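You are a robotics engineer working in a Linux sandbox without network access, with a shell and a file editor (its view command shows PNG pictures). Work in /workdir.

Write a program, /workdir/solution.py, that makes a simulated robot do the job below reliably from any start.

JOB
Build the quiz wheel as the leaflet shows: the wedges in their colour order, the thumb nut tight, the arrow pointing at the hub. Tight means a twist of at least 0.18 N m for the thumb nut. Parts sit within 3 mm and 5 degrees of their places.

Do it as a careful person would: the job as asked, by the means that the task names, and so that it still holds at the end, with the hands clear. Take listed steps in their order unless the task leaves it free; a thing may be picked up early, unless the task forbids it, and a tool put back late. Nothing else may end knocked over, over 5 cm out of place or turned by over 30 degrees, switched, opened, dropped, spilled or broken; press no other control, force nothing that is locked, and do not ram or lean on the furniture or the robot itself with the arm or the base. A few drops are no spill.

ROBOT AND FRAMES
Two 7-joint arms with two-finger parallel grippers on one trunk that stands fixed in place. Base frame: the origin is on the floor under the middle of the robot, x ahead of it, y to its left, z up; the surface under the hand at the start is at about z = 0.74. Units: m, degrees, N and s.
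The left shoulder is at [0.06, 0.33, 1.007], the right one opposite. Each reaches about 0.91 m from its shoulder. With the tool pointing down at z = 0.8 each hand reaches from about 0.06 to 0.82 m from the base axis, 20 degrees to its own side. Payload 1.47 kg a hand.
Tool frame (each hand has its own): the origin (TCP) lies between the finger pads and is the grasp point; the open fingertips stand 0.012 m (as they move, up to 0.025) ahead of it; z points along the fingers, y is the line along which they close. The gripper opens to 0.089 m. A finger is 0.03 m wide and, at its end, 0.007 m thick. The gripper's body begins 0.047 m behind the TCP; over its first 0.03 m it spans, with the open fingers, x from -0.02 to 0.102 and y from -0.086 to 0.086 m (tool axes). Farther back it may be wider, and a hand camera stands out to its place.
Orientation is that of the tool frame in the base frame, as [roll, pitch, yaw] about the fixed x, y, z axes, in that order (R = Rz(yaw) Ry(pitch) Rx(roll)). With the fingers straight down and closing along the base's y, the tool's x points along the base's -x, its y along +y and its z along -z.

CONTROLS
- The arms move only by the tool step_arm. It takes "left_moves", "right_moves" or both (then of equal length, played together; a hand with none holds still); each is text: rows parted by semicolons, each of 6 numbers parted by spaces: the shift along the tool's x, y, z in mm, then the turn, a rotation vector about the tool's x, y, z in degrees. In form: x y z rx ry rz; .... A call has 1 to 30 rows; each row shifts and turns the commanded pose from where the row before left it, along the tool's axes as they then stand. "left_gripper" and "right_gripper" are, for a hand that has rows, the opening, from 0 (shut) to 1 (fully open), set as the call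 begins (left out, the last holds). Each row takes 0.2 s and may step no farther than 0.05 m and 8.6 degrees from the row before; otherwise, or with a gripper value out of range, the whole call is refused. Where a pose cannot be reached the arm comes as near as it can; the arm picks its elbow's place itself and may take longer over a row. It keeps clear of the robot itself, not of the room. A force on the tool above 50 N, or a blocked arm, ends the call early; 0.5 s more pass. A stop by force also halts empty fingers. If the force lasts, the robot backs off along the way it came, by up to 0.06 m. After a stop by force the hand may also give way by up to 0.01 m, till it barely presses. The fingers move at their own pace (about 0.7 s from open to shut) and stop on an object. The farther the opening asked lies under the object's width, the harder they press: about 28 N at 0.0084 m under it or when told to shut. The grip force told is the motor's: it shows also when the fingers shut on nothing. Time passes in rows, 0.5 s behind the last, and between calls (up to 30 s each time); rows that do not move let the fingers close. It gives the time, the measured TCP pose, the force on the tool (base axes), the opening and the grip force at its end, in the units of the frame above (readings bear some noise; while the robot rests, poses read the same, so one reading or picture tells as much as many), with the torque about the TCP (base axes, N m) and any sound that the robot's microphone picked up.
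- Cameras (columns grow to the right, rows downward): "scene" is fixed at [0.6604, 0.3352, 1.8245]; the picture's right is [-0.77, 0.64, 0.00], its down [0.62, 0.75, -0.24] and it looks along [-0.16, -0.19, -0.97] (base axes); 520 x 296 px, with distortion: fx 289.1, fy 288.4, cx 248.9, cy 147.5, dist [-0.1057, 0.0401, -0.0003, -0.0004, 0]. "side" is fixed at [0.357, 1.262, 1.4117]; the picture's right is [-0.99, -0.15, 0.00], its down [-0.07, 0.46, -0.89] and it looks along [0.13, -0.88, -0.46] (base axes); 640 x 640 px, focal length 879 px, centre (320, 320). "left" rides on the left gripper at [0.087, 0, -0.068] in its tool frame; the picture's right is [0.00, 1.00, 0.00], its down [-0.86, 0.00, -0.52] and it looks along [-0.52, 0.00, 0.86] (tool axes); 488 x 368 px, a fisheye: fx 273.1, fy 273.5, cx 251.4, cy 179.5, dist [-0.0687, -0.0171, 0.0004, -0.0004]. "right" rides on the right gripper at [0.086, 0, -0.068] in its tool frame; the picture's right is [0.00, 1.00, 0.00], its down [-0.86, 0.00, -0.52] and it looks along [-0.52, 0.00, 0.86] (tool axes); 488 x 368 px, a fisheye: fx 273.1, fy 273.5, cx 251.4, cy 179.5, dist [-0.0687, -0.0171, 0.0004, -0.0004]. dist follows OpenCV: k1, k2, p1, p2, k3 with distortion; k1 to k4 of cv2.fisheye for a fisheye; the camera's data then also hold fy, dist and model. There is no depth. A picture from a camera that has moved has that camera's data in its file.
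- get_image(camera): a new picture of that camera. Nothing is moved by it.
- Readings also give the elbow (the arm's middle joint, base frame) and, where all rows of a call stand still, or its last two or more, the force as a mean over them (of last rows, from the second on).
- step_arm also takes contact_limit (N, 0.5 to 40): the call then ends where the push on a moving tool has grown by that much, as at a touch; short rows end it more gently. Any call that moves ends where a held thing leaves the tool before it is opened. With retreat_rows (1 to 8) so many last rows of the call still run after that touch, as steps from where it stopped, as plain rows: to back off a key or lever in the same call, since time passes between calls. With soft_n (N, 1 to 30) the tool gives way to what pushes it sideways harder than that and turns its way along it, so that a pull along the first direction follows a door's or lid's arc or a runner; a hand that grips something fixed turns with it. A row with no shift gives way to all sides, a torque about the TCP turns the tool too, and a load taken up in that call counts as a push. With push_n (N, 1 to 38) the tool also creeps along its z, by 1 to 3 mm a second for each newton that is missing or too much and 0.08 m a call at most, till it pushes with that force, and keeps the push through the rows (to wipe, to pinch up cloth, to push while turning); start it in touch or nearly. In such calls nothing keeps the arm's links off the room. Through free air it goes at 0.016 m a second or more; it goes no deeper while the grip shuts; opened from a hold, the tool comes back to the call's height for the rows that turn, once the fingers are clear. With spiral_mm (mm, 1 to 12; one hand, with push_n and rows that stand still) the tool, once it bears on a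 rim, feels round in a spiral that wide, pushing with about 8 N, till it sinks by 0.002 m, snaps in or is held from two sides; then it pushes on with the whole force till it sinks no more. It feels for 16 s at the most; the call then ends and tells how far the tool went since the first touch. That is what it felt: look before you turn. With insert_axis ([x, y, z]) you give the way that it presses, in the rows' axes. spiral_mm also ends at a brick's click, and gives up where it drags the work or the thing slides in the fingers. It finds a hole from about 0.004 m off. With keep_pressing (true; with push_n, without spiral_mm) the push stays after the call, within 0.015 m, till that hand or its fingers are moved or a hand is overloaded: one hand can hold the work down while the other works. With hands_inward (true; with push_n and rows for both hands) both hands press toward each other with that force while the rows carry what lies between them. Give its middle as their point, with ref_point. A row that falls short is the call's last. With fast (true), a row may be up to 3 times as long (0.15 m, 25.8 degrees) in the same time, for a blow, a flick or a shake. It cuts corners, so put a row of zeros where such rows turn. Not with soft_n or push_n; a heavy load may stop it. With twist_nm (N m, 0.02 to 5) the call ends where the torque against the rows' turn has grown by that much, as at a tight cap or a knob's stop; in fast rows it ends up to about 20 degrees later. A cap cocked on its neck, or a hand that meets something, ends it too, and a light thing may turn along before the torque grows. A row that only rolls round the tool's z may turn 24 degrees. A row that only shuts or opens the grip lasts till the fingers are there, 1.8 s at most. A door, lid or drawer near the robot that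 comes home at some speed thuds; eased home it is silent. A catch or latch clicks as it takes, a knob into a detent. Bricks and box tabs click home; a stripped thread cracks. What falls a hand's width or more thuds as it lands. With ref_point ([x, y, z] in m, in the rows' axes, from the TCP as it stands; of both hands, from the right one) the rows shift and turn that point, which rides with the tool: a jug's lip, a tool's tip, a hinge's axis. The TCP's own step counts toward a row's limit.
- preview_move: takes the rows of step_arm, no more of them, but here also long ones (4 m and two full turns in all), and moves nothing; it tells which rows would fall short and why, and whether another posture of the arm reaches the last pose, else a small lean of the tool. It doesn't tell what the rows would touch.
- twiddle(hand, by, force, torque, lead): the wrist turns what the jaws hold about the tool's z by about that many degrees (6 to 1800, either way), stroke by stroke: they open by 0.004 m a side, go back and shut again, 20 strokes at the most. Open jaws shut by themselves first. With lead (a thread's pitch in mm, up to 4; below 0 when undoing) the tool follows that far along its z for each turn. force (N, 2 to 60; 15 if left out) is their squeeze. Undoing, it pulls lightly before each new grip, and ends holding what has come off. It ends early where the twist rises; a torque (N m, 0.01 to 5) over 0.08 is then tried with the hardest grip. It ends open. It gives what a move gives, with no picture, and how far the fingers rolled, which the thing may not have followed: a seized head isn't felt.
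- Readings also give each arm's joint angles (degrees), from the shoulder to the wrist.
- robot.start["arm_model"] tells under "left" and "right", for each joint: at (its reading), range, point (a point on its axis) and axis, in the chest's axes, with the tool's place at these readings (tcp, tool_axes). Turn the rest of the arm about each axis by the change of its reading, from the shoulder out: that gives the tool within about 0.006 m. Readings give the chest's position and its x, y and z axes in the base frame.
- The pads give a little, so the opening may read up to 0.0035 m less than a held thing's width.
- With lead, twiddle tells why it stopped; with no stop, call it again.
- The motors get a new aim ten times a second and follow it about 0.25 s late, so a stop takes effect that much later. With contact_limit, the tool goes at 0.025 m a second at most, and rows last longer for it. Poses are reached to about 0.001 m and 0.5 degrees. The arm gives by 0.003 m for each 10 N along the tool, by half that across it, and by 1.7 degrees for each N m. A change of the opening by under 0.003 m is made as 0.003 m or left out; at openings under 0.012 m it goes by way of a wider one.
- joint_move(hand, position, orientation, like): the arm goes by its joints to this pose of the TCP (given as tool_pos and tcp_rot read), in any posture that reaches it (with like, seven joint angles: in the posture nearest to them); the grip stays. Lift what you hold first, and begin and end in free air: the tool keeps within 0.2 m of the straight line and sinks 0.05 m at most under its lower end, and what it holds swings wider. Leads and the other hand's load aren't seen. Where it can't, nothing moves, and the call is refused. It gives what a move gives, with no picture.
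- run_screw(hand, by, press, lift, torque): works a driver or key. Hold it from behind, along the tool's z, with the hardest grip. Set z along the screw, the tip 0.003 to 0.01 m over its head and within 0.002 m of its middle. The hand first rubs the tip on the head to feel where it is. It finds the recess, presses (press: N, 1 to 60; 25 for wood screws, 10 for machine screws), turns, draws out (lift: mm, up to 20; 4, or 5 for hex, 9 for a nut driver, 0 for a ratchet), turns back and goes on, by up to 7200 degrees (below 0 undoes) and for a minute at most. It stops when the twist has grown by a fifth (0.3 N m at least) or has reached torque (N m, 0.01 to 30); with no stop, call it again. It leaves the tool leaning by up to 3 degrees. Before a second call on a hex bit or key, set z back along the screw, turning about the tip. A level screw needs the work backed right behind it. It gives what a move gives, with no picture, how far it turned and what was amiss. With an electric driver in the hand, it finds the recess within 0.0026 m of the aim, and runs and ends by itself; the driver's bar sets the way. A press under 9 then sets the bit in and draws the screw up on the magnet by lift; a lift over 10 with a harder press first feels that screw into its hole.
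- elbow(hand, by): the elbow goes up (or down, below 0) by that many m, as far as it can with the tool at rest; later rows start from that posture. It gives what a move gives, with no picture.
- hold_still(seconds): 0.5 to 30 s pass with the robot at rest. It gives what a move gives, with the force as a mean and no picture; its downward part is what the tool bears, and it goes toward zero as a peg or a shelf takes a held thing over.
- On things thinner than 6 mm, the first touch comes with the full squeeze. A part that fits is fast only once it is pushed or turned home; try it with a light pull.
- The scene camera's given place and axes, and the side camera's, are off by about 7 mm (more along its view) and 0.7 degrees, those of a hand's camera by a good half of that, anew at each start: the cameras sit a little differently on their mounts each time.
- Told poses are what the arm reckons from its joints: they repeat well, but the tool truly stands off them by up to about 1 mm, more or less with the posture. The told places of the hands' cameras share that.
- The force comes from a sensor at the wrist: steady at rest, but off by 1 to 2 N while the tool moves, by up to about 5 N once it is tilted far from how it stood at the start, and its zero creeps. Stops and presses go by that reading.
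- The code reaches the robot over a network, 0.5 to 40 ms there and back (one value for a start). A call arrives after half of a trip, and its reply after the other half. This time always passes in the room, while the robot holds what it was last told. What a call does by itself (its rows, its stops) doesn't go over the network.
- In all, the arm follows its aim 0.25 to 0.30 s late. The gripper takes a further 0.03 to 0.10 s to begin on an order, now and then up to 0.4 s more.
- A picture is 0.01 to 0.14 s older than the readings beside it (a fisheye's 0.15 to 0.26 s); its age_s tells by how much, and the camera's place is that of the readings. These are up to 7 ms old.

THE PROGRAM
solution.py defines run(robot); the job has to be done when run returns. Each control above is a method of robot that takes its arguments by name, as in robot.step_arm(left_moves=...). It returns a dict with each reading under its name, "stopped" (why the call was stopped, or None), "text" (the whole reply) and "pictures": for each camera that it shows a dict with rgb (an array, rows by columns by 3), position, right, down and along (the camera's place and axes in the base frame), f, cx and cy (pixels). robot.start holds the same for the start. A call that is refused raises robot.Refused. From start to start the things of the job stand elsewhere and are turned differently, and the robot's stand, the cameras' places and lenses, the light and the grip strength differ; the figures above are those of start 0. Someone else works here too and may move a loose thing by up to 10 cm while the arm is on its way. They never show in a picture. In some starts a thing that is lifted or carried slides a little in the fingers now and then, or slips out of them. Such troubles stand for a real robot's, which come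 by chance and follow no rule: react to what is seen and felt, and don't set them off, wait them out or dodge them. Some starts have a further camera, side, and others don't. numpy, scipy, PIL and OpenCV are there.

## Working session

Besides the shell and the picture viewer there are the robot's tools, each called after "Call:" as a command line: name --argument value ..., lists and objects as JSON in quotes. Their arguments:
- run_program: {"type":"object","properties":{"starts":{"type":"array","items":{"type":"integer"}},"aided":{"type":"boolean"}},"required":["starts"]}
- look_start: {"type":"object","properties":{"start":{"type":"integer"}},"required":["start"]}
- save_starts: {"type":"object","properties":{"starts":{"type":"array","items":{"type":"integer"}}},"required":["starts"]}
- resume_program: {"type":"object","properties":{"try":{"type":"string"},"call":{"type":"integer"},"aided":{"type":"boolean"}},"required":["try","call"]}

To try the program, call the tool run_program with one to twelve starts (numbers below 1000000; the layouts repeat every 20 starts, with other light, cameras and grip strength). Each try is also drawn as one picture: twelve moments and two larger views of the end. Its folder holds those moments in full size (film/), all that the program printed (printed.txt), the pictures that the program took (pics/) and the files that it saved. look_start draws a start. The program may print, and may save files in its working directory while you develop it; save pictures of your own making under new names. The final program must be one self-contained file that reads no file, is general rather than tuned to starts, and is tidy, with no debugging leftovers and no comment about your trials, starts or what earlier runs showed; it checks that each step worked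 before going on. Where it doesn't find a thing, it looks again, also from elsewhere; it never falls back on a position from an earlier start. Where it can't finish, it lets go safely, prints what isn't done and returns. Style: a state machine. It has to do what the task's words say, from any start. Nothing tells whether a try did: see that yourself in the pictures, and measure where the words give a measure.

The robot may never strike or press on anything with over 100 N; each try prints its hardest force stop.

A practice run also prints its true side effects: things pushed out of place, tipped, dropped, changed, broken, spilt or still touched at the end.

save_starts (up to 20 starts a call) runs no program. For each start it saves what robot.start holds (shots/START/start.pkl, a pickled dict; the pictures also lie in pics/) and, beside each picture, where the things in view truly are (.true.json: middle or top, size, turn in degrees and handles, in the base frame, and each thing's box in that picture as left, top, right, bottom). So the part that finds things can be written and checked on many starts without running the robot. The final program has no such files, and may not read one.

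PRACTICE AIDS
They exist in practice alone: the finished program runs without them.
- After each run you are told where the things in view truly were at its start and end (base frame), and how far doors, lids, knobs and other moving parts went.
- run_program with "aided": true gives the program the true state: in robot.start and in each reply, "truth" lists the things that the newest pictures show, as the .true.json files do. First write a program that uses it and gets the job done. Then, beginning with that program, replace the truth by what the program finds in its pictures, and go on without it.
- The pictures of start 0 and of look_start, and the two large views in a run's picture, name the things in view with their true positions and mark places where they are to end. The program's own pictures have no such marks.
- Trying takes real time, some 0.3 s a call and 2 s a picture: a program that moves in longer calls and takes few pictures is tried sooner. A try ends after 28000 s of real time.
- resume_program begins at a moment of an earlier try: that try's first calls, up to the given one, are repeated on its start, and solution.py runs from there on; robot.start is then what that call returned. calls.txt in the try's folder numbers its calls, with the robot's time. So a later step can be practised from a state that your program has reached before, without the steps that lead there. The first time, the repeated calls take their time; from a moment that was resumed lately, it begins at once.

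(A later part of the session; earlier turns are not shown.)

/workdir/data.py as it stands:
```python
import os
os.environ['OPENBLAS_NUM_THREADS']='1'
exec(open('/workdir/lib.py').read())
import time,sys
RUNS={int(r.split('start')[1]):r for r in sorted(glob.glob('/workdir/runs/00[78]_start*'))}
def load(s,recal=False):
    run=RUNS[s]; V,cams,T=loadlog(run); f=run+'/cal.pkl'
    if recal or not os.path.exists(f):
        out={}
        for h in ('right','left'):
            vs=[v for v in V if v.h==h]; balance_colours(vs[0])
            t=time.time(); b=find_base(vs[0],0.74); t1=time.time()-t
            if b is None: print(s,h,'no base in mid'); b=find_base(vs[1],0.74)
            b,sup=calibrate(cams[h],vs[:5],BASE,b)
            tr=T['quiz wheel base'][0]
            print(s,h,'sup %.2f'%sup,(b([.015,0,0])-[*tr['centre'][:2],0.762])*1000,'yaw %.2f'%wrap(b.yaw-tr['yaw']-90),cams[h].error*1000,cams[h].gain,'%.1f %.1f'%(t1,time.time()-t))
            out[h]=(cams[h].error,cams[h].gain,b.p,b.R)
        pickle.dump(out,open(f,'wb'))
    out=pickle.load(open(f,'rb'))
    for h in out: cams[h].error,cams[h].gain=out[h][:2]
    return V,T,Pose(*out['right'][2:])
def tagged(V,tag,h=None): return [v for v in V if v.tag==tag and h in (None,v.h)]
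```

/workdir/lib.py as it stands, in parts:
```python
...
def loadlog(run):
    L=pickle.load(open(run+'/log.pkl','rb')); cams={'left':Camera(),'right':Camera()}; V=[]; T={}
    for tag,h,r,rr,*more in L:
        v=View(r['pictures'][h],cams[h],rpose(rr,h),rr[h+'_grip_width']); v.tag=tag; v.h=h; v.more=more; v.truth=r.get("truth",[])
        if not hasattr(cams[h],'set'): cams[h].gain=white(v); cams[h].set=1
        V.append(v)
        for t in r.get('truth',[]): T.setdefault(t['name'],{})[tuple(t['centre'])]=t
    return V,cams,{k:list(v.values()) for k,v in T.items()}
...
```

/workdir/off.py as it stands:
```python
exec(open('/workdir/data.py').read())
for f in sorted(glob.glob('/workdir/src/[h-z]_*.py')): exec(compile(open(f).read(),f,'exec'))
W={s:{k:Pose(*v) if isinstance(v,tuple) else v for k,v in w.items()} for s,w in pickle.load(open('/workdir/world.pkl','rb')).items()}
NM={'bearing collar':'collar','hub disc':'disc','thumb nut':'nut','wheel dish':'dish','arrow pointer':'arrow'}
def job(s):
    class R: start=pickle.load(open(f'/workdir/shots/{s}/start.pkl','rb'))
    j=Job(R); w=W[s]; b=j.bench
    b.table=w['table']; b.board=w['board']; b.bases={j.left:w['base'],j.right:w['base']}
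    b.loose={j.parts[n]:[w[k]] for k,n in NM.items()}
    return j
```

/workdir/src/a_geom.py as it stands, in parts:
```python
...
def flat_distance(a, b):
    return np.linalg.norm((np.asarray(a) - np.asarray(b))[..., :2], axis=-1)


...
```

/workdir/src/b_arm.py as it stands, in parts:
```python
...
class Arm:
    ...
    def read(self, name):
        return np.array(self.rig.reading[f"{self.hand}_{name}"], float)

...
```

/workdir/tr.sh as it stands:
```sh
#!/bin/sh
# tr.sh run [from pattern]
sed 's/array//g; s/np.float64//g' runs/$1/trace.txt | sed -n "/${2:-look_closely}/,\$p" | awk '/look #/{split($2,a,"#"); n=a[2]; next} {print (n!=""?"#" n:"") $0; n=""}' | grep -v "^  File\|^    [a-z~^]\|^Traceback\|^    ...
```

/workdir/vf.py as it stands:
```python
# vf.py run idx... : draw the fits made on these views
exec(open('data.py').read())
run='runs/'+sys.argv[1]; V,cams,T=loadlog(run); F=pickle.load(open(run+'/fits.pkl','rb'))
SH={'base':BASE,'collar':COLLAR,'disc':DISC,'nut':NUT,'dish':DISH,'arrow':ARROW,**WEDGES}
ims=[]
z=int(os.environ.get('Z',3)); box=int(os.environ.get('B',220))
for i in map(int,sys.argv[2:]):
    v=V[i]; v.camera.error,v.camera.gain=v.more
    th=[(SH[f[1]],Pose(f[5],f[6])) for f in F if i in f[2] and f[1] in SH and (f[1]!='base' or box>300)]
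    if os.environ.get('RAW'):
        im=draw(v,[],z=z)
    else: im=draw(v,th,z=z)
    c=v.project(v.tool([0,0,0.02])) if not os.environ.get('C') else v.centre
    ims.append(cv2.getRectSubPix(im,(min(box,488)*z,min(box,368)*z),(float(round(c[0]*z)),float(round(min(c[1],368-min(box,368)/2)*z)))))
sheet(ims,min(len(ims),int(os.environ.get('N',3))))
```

```bash
cd /workdir
./tr.sh 012_start0 "STATE COLLAR" 200| head -75
```

```text
STATE COLLAR call 45 t 90.2
#15  look_closely call 52 cpu 2.0 ('collar', '[556.4 -98.4 751.4] yaw -0.0 tilt 0.9')
  plan_grip call 52 cpu 1.4 ('round', 'cost 0.0 lean 1 roll -25 open 44')
#16   fit take collar sup 0.93 n57 moved [-0.4  0.2 -0.1] [ 0.  -0.1 -0. ]
   call 57 step_arm right {'contact_limit': 5} ->  [556.8 -97.8 777.9] F [-0.3, 0.2, 0.3] T [-0.03, -0.05, 0.01] w 0.0436 t 111.1
  take call 58 cpu 0.1 ('collar', 0.0295, ([-0.4,  0. ,  0. ]))
#17   fit measure_held collar sup 0.73 n69 moved [-1.3 -0.4 -0.6] [-0.8  0.7  0. ]
  measure_held call 62 cpu 0.7 (([-1.7, -0.6,  0.6]), ([-0.1, -1. , -0. ]), 0.0295)
   fit follow_base base sup 0.98 n164 moved [ 0.1 -0.2  0. ] [ 0. -0.  0.]
   call 65 step_arm right {'contact_limit': 5} -> row 15 (right): touch [550.6  43.6 830.9] F [-0.3, 0.3, 0.4] T [-0.05, -0.05, 0.0] w 0.0295 t 123.6
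   call 66 step_arm right {'push_n': 10, 'spiral_mm': 5} -> row 2 (right): it sank and bears again, or is held from two sides [548.3  41.5 787.3] F [-0.1, 0.6, 0.4] T [-0.06, -0.06, 0.01] w 0.0295 t 1
      text: the right tool went since the first touch: [-0.0025, -0.002, -0.0435]
   call 67 step_arm right {'contact_limit': 5} ->  [548.3  41.5 787.3] F [-0.6, 0.1, 2.4] T [-0.12, -0.02, 0.0] w 0.0295 t 131.7
  let_go collar [-1.6 -1.3 -1.8] yaw 40.0 tilt 0.8 F [-0.6  0.1  2.4] call 67
#18   fit follow_base base sup 1.00 n213 moved [-0.4 -0.2 -0. ] [-0.   0.   0.1]
   call 75 step_arm right {'contact_limit': 4} -> row 14 (right): touch [548.4  42.7 799.3] F [-0.3, 0.3, 0.6] T [-0.06, -0.04, 0.01] w 0.0187 t 142.9
   call 76 step_arm right {'push_n': 8} ->  [548.6  42.9 799.3] F [-3.7, -2.4, 8.3] T [-0.17, 0.03, -0.03] w 0.0187 t 143.8
  feel_top call 76 cpu 0.0 0.6
STATE DISH call 76 t 143.8
  look_closely SETBACK right hand: the arm fell short
SETBACK DISH right hand: the arm fell short
STATE DISH call 79 t 146.9
#20  overlook call 85 cpu 2.4 (([ 566., -236.,  741.]), '[ 579.9 -239.9  752. ] yaw -1.0 tilt 0.0', {'dish': [([ 620., -240.,  751.])]})
#22  look_closely call 91 cpu 0.3 ('dish', '[ 619.5 -240.4  751.4] yaw 0.0 tilt 0.9')
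  plan_grip call 91 cpu 0.1 ('round', 'cost 0.0 lean 1 roll 6 open 54')
#23   fit take dish sup 0.99 n87 moved [ 0.3 -0.2  1.4] [0.6 0.6 0. ]
   call 95 step_arm right {'contact_limit': 5} ->  [ 620.  -240.4  788.9] F [0.0, 0.4, -0.2] T [-0.06, -0.01, 0.01] w 0.0536 t 167.6
  take call 96 cpu 0.1 ('dish', 0.0389, ([0.1, 0. , 0.4]))
#24   fit measure_held dish sup 0.99 n70 moved [-0.4  0.4  0.5] [ 0.  -0.6 -0. ]
  measure_held call 100 cpu 0.0 (([-0. , -0.6, -0.2]), ([-0.3,  0.5,  0. ]), 0.0389)
   fit follow_base base sup 0.99 n34 moved [ 0.2 -0.1 -0. ] [0.  0.  0.1]
   call 104 step_arm right {'contact_limit': 5} -> row 29 (right): touch [549.3  42.1 811.4] F [-0.3, 0.1, -2.1] T [-0.02, -0.07, 0.01] w 0.0389 t 183.7
  let_go dish [ 0.  -0.1 13.9] yaw 19.9 tilt 0.1 F [-0.3  0.1 -2.1] call 104
#25   fit follow_base base sup 0.87 n142 moved [-0.  0.  0.] [-0.  0. -0.]
   call 112 step_arm right {'contact_limit': 4} -> row 15 (right): touch [548.8  42.6 829.2] F [-0.2, 0.3, 0.5] T [-0.07, 0.01, 0.0] w 0.0187 t 194.6
   call 113 step_arm right {'push_n': 8} ->  [548.9  42.8 829.1] F [-3.7, -2.5, 9.2] T [-0.2, 0.18, 0.0] w 0.0187 t 195.6
  feel_top call 113 cpu 0.0 0.4
STATE WEDGES call 113 t 195.6
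  look_closely SETBACK right hand: the arm fell short
SETBACK WEDGES right hand: the arm fell short
STATE WEDGES call 116 t 198.7
#27  overlook call 123 cpu 3.0 (([566., 324., 741.]), '[ 579.9 -239.9  752. ] yaw -1.0 tilt 0.0', {'green wedge': [([454., 338., 748.])]})
#31  look_closely call 138 cpu 4.1 ('green wedge', '[454.2 338.3 748.3] yaw 5.5 tilt 0.5')
  plan_grip call 138 cpu 0.2 ('round', 'cost 0.0 lean 0 roll -41 open 27')
#32   fit take green sup 0.78 n96 moved [-0.2 -0.3 -0.8] [-0.5 -0.3  0.3]
   call 143 step_arm left {'contact_limit': 5} ->  [454.5 338.9 785.1] F [0.0, 0.5, 0.1] T [-0.08, 0.0, 0.0] w 0.0268 t 241.1
  take call 144 cpu 0.1 ('green wedge', 0.0128, ([-0.4,  0. ,  0.2]))
#33   fit measure_held green sup 0.92 n81 moved [0.8 0.5 1.4] [-0.   0.9 -1.2]
  measure_held call 148 cpu 0.0 (([ 0.4, -0.5, -1.2]), ([ 0. , -0.9,  1.2]), 0.0128)
   fit follow_base base sup 0.98 n71 moved [-0.1 -0.3  0. ] [-0. -0.  0.]
   call 151 step_arm left {'contact_limit': 4} -> row 23 (left): touch [584.1  78.2 816.1] F [0.0, 0.7, 0.5] T [-0.14, -0.02, 0.01] w 0.0128 t 255.1
  let_go green wedge [35.2 34.7 16.7] yaw 44.9 tilt 0.9 F [0.  0.7 0.5] call 151
#34   fit wedges green sup 0.87 n106 moved [-0.2 -0.5 -0.8] [ 0.1 -0.4  0. ]
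STATE WEDGES call 155 t 258.4
#36  look_closely call 163 cpu 2.1 ('red wedge', '[600.1 494.  748.3] yaw 25.4 tilt 11.1')
  plan_grip call 163 cpu 0.3 ('round', 'cost 0.0 lean 11 roll -52 open 27')
#37   fit take red sup 0.95 n91 moved [-0.2  0.2 -0.4] [ 0.4 -0.4 -0.1]
   call 168 step_arm left {'contact_limit': 5} ->  [598.9 500.6 784.5] F [0.3, -0.2, 0.8] T [0.04, 0.05, 0.0] w 0.0272 t 277.5
  take call 169 cpu 0.1 ('red wedge', 0.0128, ([-0.5,  0. ,  0. ]))
#38   fit measure_held red sup 0.91 n100 moved [0.8 0.4 0.7] [-1.1  1.9 -0.5]
  measure_held call 173 cpu 0.0 (([ 0.4,  0.1, -0.7]), ([ 0.1, -2.2,  0.5]), 0.0128)
   fit follow_base base sup 0.95 n40 moved [-0.   1.4 -0. ] [ 0.   0.  -0.5]
   call 177 step_arm left {'contact_limit': 4} -> row 24 (left): touch [547.9  90.7 815.8] F [-0.2, 0.4, 0.6] T [-0.09, -0.02, 0.01] w 0.0128 t 293.4
  let_go red wedge [ 0.7 48.5 16. ] yaw 89.1 tilt 0.4 F [-0.2  0.4  0.6] call 177
#39   fit wedges red sup 0.89 n75 moved [-0.4 -0.8  0.9] [ 3.7 -2.7 -1.9]
SETBACK WEDGES the red wedge does not lie flat in the dish
STATE WEDGES call 183 t 298.9
#41  look_closely call 189 cpu 2.1 ('red wedge', '[549.3  90.  780.2] yaw 90.5 tilt 1.1')
  plan_grip call 189 cpu 0.2 ('round', 'cost 0.0 lean 1 roll 87 open 27')
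#42   fit take red sup 0.86 n105 moved [0.1 2.  0.1] [-0.2 -0.5  0.1]
   call 193 step_arm left {'contact_limit': 5} ->  [548.7  91.9 817.6] F [-0.1, 0.7, 0.0] T [-0.12, -0.03, 0.0] w 0.0272 t 315.1
  take call 194 cpu 0.1 ('red wedge', 0.0128, ([-0.3,  0. , -0. ]))
#43   fit measure_held red sup 0.84 n95 moved [-0.2 -1.1 -1. ] [0.  0.5 0.3]
  measure_held call 198 cpu 0.0 (([-1.4,  0.3,  1. ]), ([ 0.5, -0.2, -0.3]), 0.0128)
   fit follow_base base sup 0.90 n130 moved [0.2 0.6 0. ] [-0.  -0.  -0.1]
```

```bash
cd /workdir && ./tr.sh 012_start3 "STATE SURVEY" 330 | head -14; sed -n '66,72p' runs/012_start0/calls.txt | cut -c1-200; grep -c . runs/012_start0/calls.txt
```

```text
STATE SURVEY call 0 t 0.0
   call 1 joint_move left {} ->  [ 349.6  439.6 1000. ] F [0.0, 0.0, 0.1] T [0.0, -0.01, 0.0] w 0.0888 t 5.0
   call 2 joint_move right {} ->  [ 350.  -440.4 1000.1] F [0.2, 0.1, 0.0] T [-0.01, 0.03, 0.0] w 0.0888 t 8.5
#4  learn_base call 17 cpu 3.2 ('left', '[501.3 -58.5 762.2] yaw -0.5 tilt 0.0')
#6  overlook call 23 cpu 14.6 (([516., 221., 740.]), None, {'green wedge': [([454., 226., 747.]), ([452., 381., 747.])], 'red wedge': [([454., 114., 750.]), ([551., 415., 744.]), ([435.,  85., 737.])], 'yellow wedge': [([659., 144., 746.]), ([560., 136., 747.])], 'blue wedge': [([552., 237., 748.]), ([649., 244., 749.]), ([683.,
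#11  learn_base SETBACK the views of the base do not agree
SETBACK SURVEY the views of the base do not agree
STATE SURVEY call 41 t 87.3
   call 42 joint_move left {} ->  [350.2 439.9 999.7] F [0.0, 0.0, 0.2] T [0.0, 0.0, -0.01] w 0.0888 t 88.5
   call 43 joint_move right {} ->  [ 349.4 -439.9 1000.4] F [-0.1, 0.1, 0.0] T [-0.02, -0.01, -0.01] w 0.0888 t 91.4
#18  learn_base call 64 cpu 5.7 ('left', '[593.4 -77.5 761.9] yaw -1.7 tilt 0.0')
#20  overlook call 70 cpu 14.0 (([608., 202., 740.]), None, {'green wedge': [([454., 226., 747.]), ([490., 215., 766.]), ([452., 381., 747.])], 'red wedge': [([453., 114., 747.]), ([551., 415., 743.]), ([435.,  85., 737.])], 'yellow wedge': [([658., 144., 746.]), ([561., 137., 750.])], 'blue wedge': [([650., 244., 747.]), ([552.
#25  learn_base call 86 cpu 2.0 ('right', '[593.6 -76.1 761.8] yaw -1.9 tilt 0.0')
#27  overlook call 92 cpu 3.7 (([ 608., -358.,  740.]), '[ 555.2 -345.2  751.4] yaw -3.2 tilt 0.0', {'collar': [], 'dish': [([ 596., -347.,  750.])], 'disc': [([ 590., -204.,  751.])], 'nut': [([ 458., -353.,  752.])], 'arrow': [([ 428., -454.,  754.])]})
66 130.8 s step_arm
67 131.7 s step_arm
68 133.1 s step_arm
69 134.1 s step_arm
70 135.2 s step_arm
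71 136.8 s step_arm
72 137.8 s hold_still
257
```

```bash
cd /workdir && ./tr.sh 012_start6 "plan_grip call 1[3-9]" 170| grep -v "take\|plan_grip\|contact_limit': 5" | head -60; B=368 Z=2 N=2 python3 vf.py 012_start0 34 39
```

```text
#35   fit measure_held green sup 0.95 n83 moved [1.3 0.3 1.5] [0.5 1.2 0.3]
  measure_held call 152 cpu 0.0 (([ 1.2, -0.4, -1.8]), ([ 0.4, -1.2, -0.3]), 0.0127)
   fit follow_base base sup 0.98 n87 moved [ 0.1 -0.3 -0. ] [0. 0. 0.]
   call 156 step_arm left {'contact_limit': 4} -> row 22 (left): touch [521.2  31.1 812.9] F [0.2, -0.2, 0.2] T [0.04, 0.02, 0.0] w 0.0127 t 263.5
  let_go green wedge [35.5 34.2 16. ] yaw 45.0 tilt 1.0 F [ 0.2 -0.2  0.2] call 156
#36   fit wedges green sup 0.92 n90 moved [-1.   0.5  0.7] [ 0.4  0.6 -0.4]
STATE WEDGES call 160 t 267.0
#38  look_closely call 168 cpu 1.8 ('red wedge', '[355.5 209.3 748. ] yaw -94.2 tilt 0.3')
#40   fit measure_held red sup 0.77 n97 moved [0.1 1.1 2.7] [ 0.1  0.9 -0.3]
  measure_held call 178 cpu 0.5 (([ 1.4, -0.5, -3.4]), ([ 0.8, -0.4,  0.3]), 0.0127)
   fit follow_base base sup 0.84 n132 moved [0.6 0.1 0. ] [0.  0.  0.1]
   call 181 step_arm left {'contact_limit': 4} -> row 21 (left): touch [488.9  46.  813.5] F [0.0, -0.1, 0.9] T [0.03, 0.05, -0.01] w 0.0127 t 303.0
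  let_go red wedge [ 0.9 49.1 18.2] yaw 89.7 tilt 0.7 F [ 0.  -0.1  0.9] call 181
#41   fit wedges red sup 0.91 n112 moved [-1.   0.3  0.4] [ 1.3 -1.7  0.4]
STATE WEDGES call 185 t 306.3
#43  look_closely call 193 cpu 1.9 ('yellow wedge', '[484.3 188.1 747.6] yaw -6.6 tilt 2.4')
#45   fit measure_held yellow sup 0.93 n97 moved [-0.5  2.2  1.1] [-0.7 -0.3  0.7]
  measure_held call 203 cpu 0.0 (([ 2.4, -1.2, -1.1]), ([-0.5, -0.5, -0.7]), 0.0127)
   fit follow_base base sup 0.81 n119 moved [0.2 4.2 0.1] [ 0. -0.  0.]
   fit follow_wheel dish sup 0.50 n78 moved [-0.9 -1.   0. ] [-1.9 -0.9 -0. ]
   fit follow_wheel green sup 0.89 n96 moved [ 0.6 -3.9 -0.1] [-0.1 -0.  -0.1]
   fit follow_wheel red sup 0.57 n117 moved [1.1 0.  0.1] [-0.8 -0.1  0.7]
   call 207 step_arm left {'contact_limit': 4} -> row 17 (left): touch [457.9  36.  818.7] F [1.2, -1.4, 0.3] T [0.0, 0.02, 0.0] w 0.0127 t 341.4
SETBACK WEDGES the yellow wedge does not go into the dish
STATE WEDGES call 209 t 343.5
#46   fit measure_held yellow sup 0.92 n98 moved [-0.1  0.3 -0.5] [ 1.9 -0.8  1.3]
  measure_held call 212 cpu 0.0 (([ 2.7, -1.4, -0.6]), ([-0.6,  1.5, -2. ]), 0.0127)
   fit follow_base base sup 0.81 n111 moved [-0.2  0.2  0. ] [-0. -0. -0.]
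   fit follow_wheel dish sup 0.49 n78 moved [-0.2 -0.9  0. ] [-1.9  0.1 -0. ]
   fit follow_wheel green sup 0.94 n95 moved [ 1.7 -2.8 -0.2] [-0.1  0.1 -1.7]
   fit follow_wheel red sup 0.57 n126 moved [0.1 0.2 1. ] [ 0.8 -0.3  0.8]
   call 214 step_arm left {'contact_limit': 4} -> row 17 (left): touch [460.7  38.2 818.7] F [0.9, -1.6, 0.2] T [-0.03, 0.0, 0.0] w 0.0127 t 351.4
SETBACK WEDGES the yellow wedge does not go into the dish
STATE WEDGES call 216 t 353.4
#47   fit measure_held yellow sup 0.92 n97 moved [ 0.2 -0.2 -0. ] [ 0.7 -0.6  0.2]
  measure_held call 219 cpu 0.0 (([ 2.6, -1.2, -0.6]), ([-0.8,  2.4, -2.2]), 0.0127)
   fit follow_base base sup 0.74 n111 moved [0.2 0.2 0.1] [ 0.  -0.   0.1]
   fit follow_wheel dish sup 0.52 n77 moved [-1.  -1.6  0. ] [-1.7 -0.5 -0. ]
   fit follow_wheel green sup 0.92 n96 moved [ 2.  -2.9  0. ] [ 0.2 -0.1 -4.5]
   fit follow_wheel red sup 0.69 n129 moved [ 0.8 -0.7  1.6] [-1.1 -0.   0.9]
   call 223 step_arm left {'contact_limit': 4} -> row 18 (left): touch [461.5  39.7 819.8] F [0.9, -1.7, 0.6] T [-0.02, 0.0, -0.01] w 0.0127 t 363.1
SETBACK WEDGES the yellow wedge does not go into the dish
   call 227 step_arm left {'contact_limit': 4} -> row 10 (left): touch [484.  187.6 785.2] F [-0.1, -0.1, 0.5] T [0.05, 0.0, 0.02] w 0.0127 t 372.4
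  let_go yellow wedge [-11.3 183.9 -13.3] yaw -3.9 tilt 2.3 F [-0.1 -0.1  0.5] call 227
STATE WEDGES call 229 t 374.6
#51  look_closely call 245 cpu 4.1 ('yellow wedge', '[482.2 186.3 747.6] yaw -6.7 tilt 1.0')
SETBACK WEDGES the yellow wedge is not where it was
STATE WEDGES call 251 t 405.2
#56  look_closely call 266 cpu 4.3 ('yellow wedge', '[408.7 221.1 748.1] yaw -7.0 tilt 0.5')
#58   fit measure_held yellow sup 0.73 n96 moved [-0.4  1.1  1. ] [ 1.9 -0.6 -0.5]
  measure_held call 276 cpu 0.7 (([ 1.5, -1.2, -1.6]), ([-0.8, -0.3, -0.8]), 0.0127)
   fit follow_base base sup 0.75 n116 moved [-0.5  0.1 -0. ] [-0. -0. -0.]
   fit follow_wheel dish sup 0.58 n76 moved [-1.4 -1.7  0.1] [-1.6 -0.8 -0. ]
   call 278 step_arm left {'contact_limit': 4} -> row 17 (left): touch [461.9  38.8 818.1] F [0.7, -1.4, 0.6] T [-0.04, 0.0, 0.0] w 0.0127 t 449.9
SETBACK WEDGES the yellow wedge does not go into the dish
STATE WEDGES call 280 t 452.0
#59   fit measure_held yellow sup 0.90 n96 moved [ 0.2 -0.1 -0.9] [-0.1 -0.   0.6]
  measure_held call 283 cpu 0.0 (([ 1.5, -1. , -0.7]), ([-0.9, -0.4, -1.3]), 0.0127)
   fit follow_base base sup 0.75 n117 moved [ 0.2 -0.3 -0. ] [-0. -0.  0.]
   fit follow_wheel dish sup 0.59 n78 moved [-1.4 -1.   0.1] [-1.6 -0.5 -0. ]
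```

View /workdir/v/a.png

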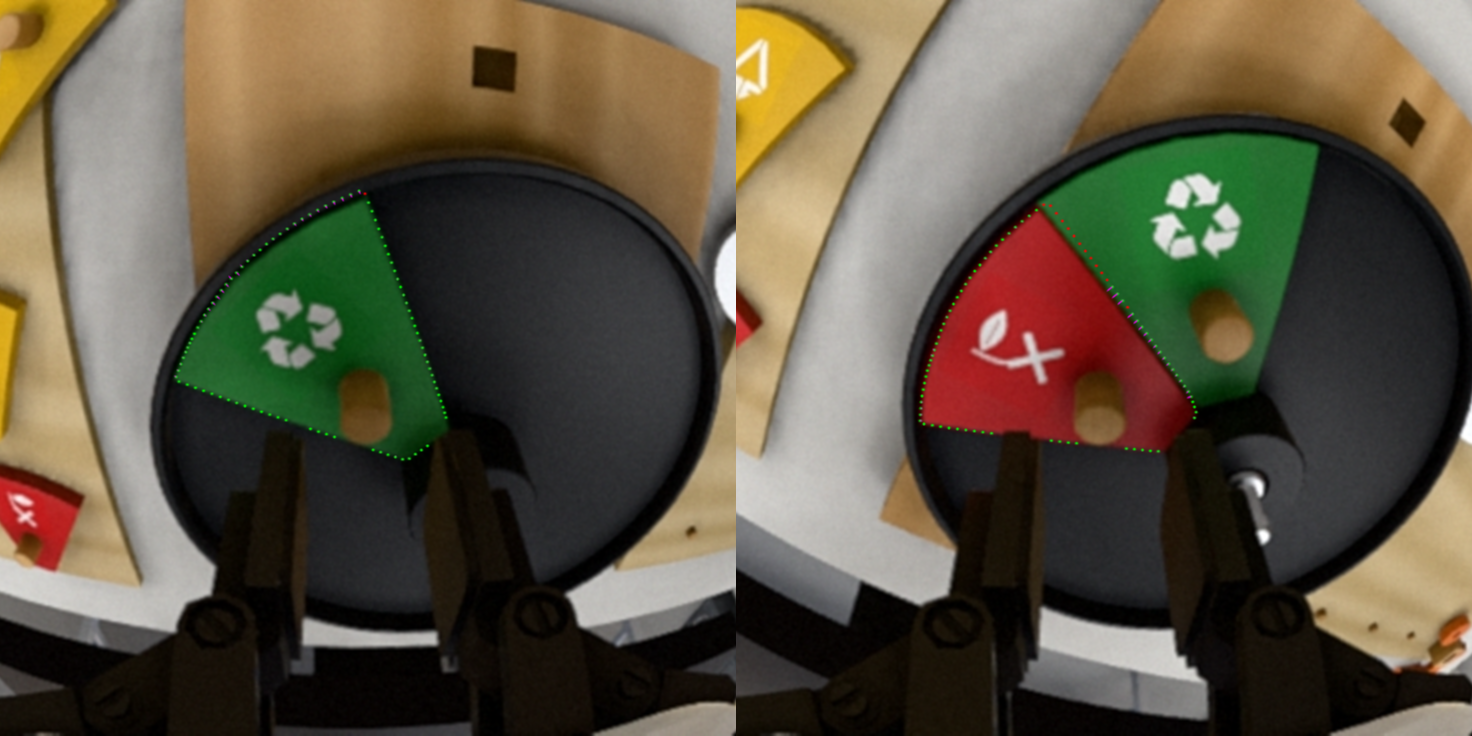

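```bash
cd /workdir && B=488 Z=2 N=2 python3 vf.py 012_start6 40 45
```

```text
(no output)
```

View /workdir/v/a.png

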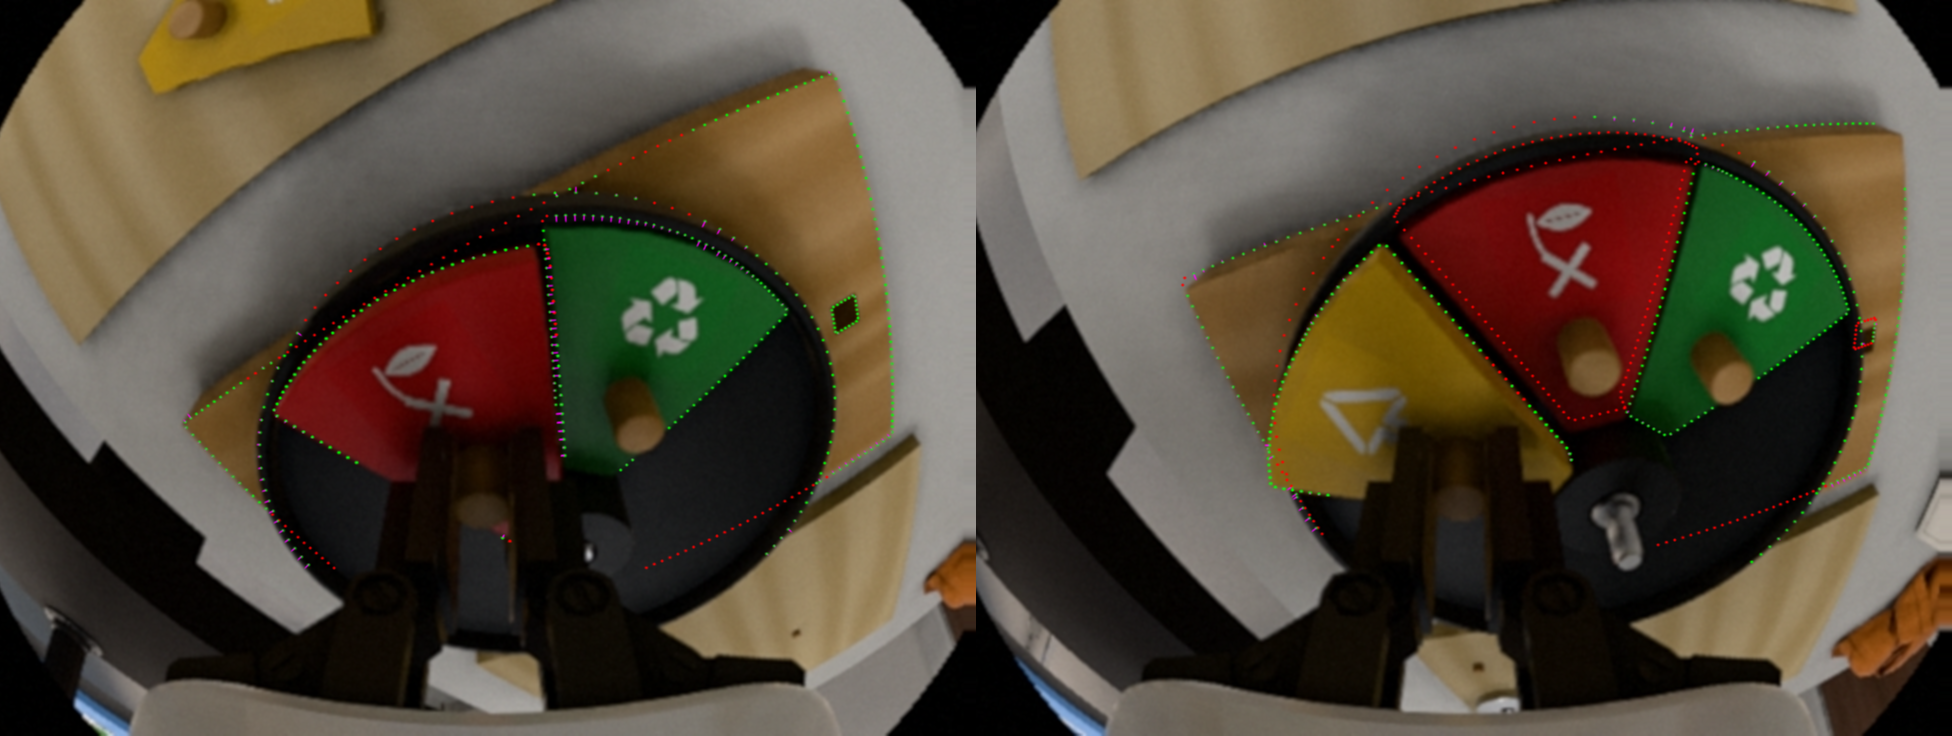

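```bash
cd /workdir && python3 - <<'EOF'
exec(open('data.py').read())
for run in ('012_start6','012_start0','012_start12'):
    V,cams,T=loadlog('runs/'+run); last=None
    for i,v in enumerate(V):
        b=[t for t in v.truth if t['name']=='wheel dish' and t['centre'][2]>0.785 and t['centre'][2]<0.795]
        if b:
            d=b[0]; w=[(t['name'][0],t['centre'][2],t['tilt'],t['yaw'],t['foot_top_z']) for t in v.truth if 'wedge' in t['name'] and 'board' not in t['name'] and flat_distance(t['centre'],d['centre'])<0.08 and t['centre'][2]<0.797]
            s=(d['centre'],d['tilt'],d['yaw'],d['foot_top_z'],w)
            if s!=last: print(run,i,s)
            last=s
EOF
```

```text
012_start6 29 ([0.488, -0.003, 0.789], 0, 127.0, [0.774, 0.804], [])
012_start6 30 ([0.489, -0.002, 0.789], 0, 127.0, [0.774, 0.804], [])
012_start6 36 ([0.488, -0.003, 0.789], 0, 127.0, [0.774, 0.804], [('g', 0.792, 0, -49.0, [0.779, 0.805])])
012_start6 41 ([0.488, -0.003, 0.789], 1, 127.0, [0.773, 0.805], [('r', 0.792, 1, -3.0, [0.778, 0.805]), ('g', 0.792, 1, -49.0, [0.778, 0.805])])
012_start6 46 ([0.488, -0.002, 0.789], 0, 126.0, [0.773, 0.805], [('r', 0.792, 0, -6.0, [0.778, 0.805]), ('g', 0.792, 0, -51.0, [0.778, 0.805])])
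012_start6 47 ([0.488, -0.002, 0.789], 0, 123.0, [0.773, 0.805], [('r', 0.792, 0, -10.0, [0.778, 0.805]), ('g', 0.792, 0, -55.0, [0.778, 0.805])])
012_start6 48 ([0.488, -0.003, 0.789], 1, 124.0, [0.773, 0.805], [('r', 0.792, 1, -12.0, [0.778, 0.805]), ('g', 0.792, 1, -57.0, [0.778, 0.805])])
012_start6 59 ([0.488, -0.002, 0.789], 0, 124.0, [0.773, 0.805], [('r', 0.792, 0, -13.0, [0.778, 0.805]), ('g', 0.792, 0, -58.0, [0.778, 0.805])])
012_start0 25 ([0.549, 0.042, 0.789], 0, 111.0, [0.774, 0.804], [])
012_start0 34 ([0.549, 0.042, 0.789], 0, 111.0, [0.774, 0.804], [('g', 0.792, 0, -43.0, [0.779, 0.805])])
012_start0 39 ([0.549, 0.042, 0.789], 1, 110.0, [0.773, 0.805], [('g', 0.792, 1, -44.0, [0.778, 0.805]), ('r', 0.792, 1, 1.0, [0.778, 0.805])])
012_start0 43 ([0.549, 0.041, 0.789], 0, 110.0, [0.774, 0.804], [('g', 0.792, 0, -44.0, [0.779, 0.805])])
012_start0 44 ([0.549, 0.042, 0.789], 0, 110.0, [0.773, 0.805], [('g', 0.792, 0, -44.0, [0.778, 0.805]), ('r', 0.792, 0, 0.0, [0.778, 0.805])])
012_start12 29 ([0.361, -0.061, 0.789], 0, 132.0, [0.774, 0.804], [])
012_start12 30 ([0.362, -0.061, 0.789], 0, 132.0, [0.774, 0.804], [])
012_start12 36 ([0.361, -0.062, 0.789], 0, 132.0, [0.774, 0.804], [('g', 0.792, 0, -40.0, [0.779, 0.805])])
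012_start12 42 ([0.361, -0.062, 0.789], 0, 131.0, [0.774, 0.804], [])
012_start12 43 ([0.362, -0.062, 0.789], 0, 131.0, [0.774, 0.804], [('g', 0.792, 0, -40.0, [0.779, 0.805])])
```

```bash
cd /workdir && python3 - <<'EOF'
import json,glob,numpy as np
for s in range(20):
    T={}
    for f in glob.glob(f'shots/{s}/pics/*.true.json'):
        d=json.load(open(f)); d=d if isinstance(d,list) else d.get('things',d)
        for t in d: T.setdefault(t['name'],[]).append(t)
    b=np.array(T['quiz wheel base'][0]['centre']); o=[s]
    for n in ('quiz wheel leaflet','wedge board','wheel parts board'):
        if n in T: t=T[n][0]; o+=[((np.array(t['centre'])-b)[:2]*1000).round(),t['yaw']]+([t['size'],t['tilt']] if 'leaf' in n else [])
    print(*o)
    if s==0: print(list(T))
EOF
```

```text
0 [ -4. 295.] -90.0 [  16. -283.] -91.0
['quiz wheel base', 'bearing collar', 'wheel dish', 'blue wedge', 'yellow wedge', 'red wedge', 'green wedge', 'hub disc', 'arrow pointer', 'thumb nut', 'wheel parts board', 'wedge board']
1 [  2. 282.] -90.0 [ -10. -296.] -85.0
2 [-20. 265.] -91.0 [ -26. -298.] -86.0
3 [ 44. 295.] -85.0 [  39. -287.] -93.0
4 [ 46. 294.] -91.0 [  40. -287.] -90.0
5 [-29. 299.] -91.0 [ -14. -271.] -88.0
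6 [  0. 288.] -94.0 [   7. -289.] -90.0
7 [ 16. 272.] -95.0 [  20. -288.] -88.0
8 [ 23. 271.] -90.0 [  23. -309.] -90.0
9 [ 28. 303.] -92.0 [  11. -284.] -88.0
10 [318.  -1.] -88.0 [0.42, 0.193, 0.265] 0 [-21. 299.] -89.0
11 [ 39. 289.] -90.0
12 [ 34. 298.] -90.0 [  37. -283.] -93.0
13 [-19. 289.] -93.0 [   4. -292.] -92.0
14 [ 18. 289.] -88.0 [  -9. -273.] -85.0
15 [ -2. 287.] -90.0 [  -2. -293.] -90.0
16 [352.  25.] -90.0 [0.42, 0.193, 0.265] 0 [ 31. 308.] -90.0
17 [ 15. 290.] -90.0 [  22. -282.] -87.0
18 [287.  74.] -82.0 [0.42, 0.193, 0.265] 0 [-26. 298.] -90.0
19 [ -5. 290.] -90.0 [ -15. -268.] -85.0
```

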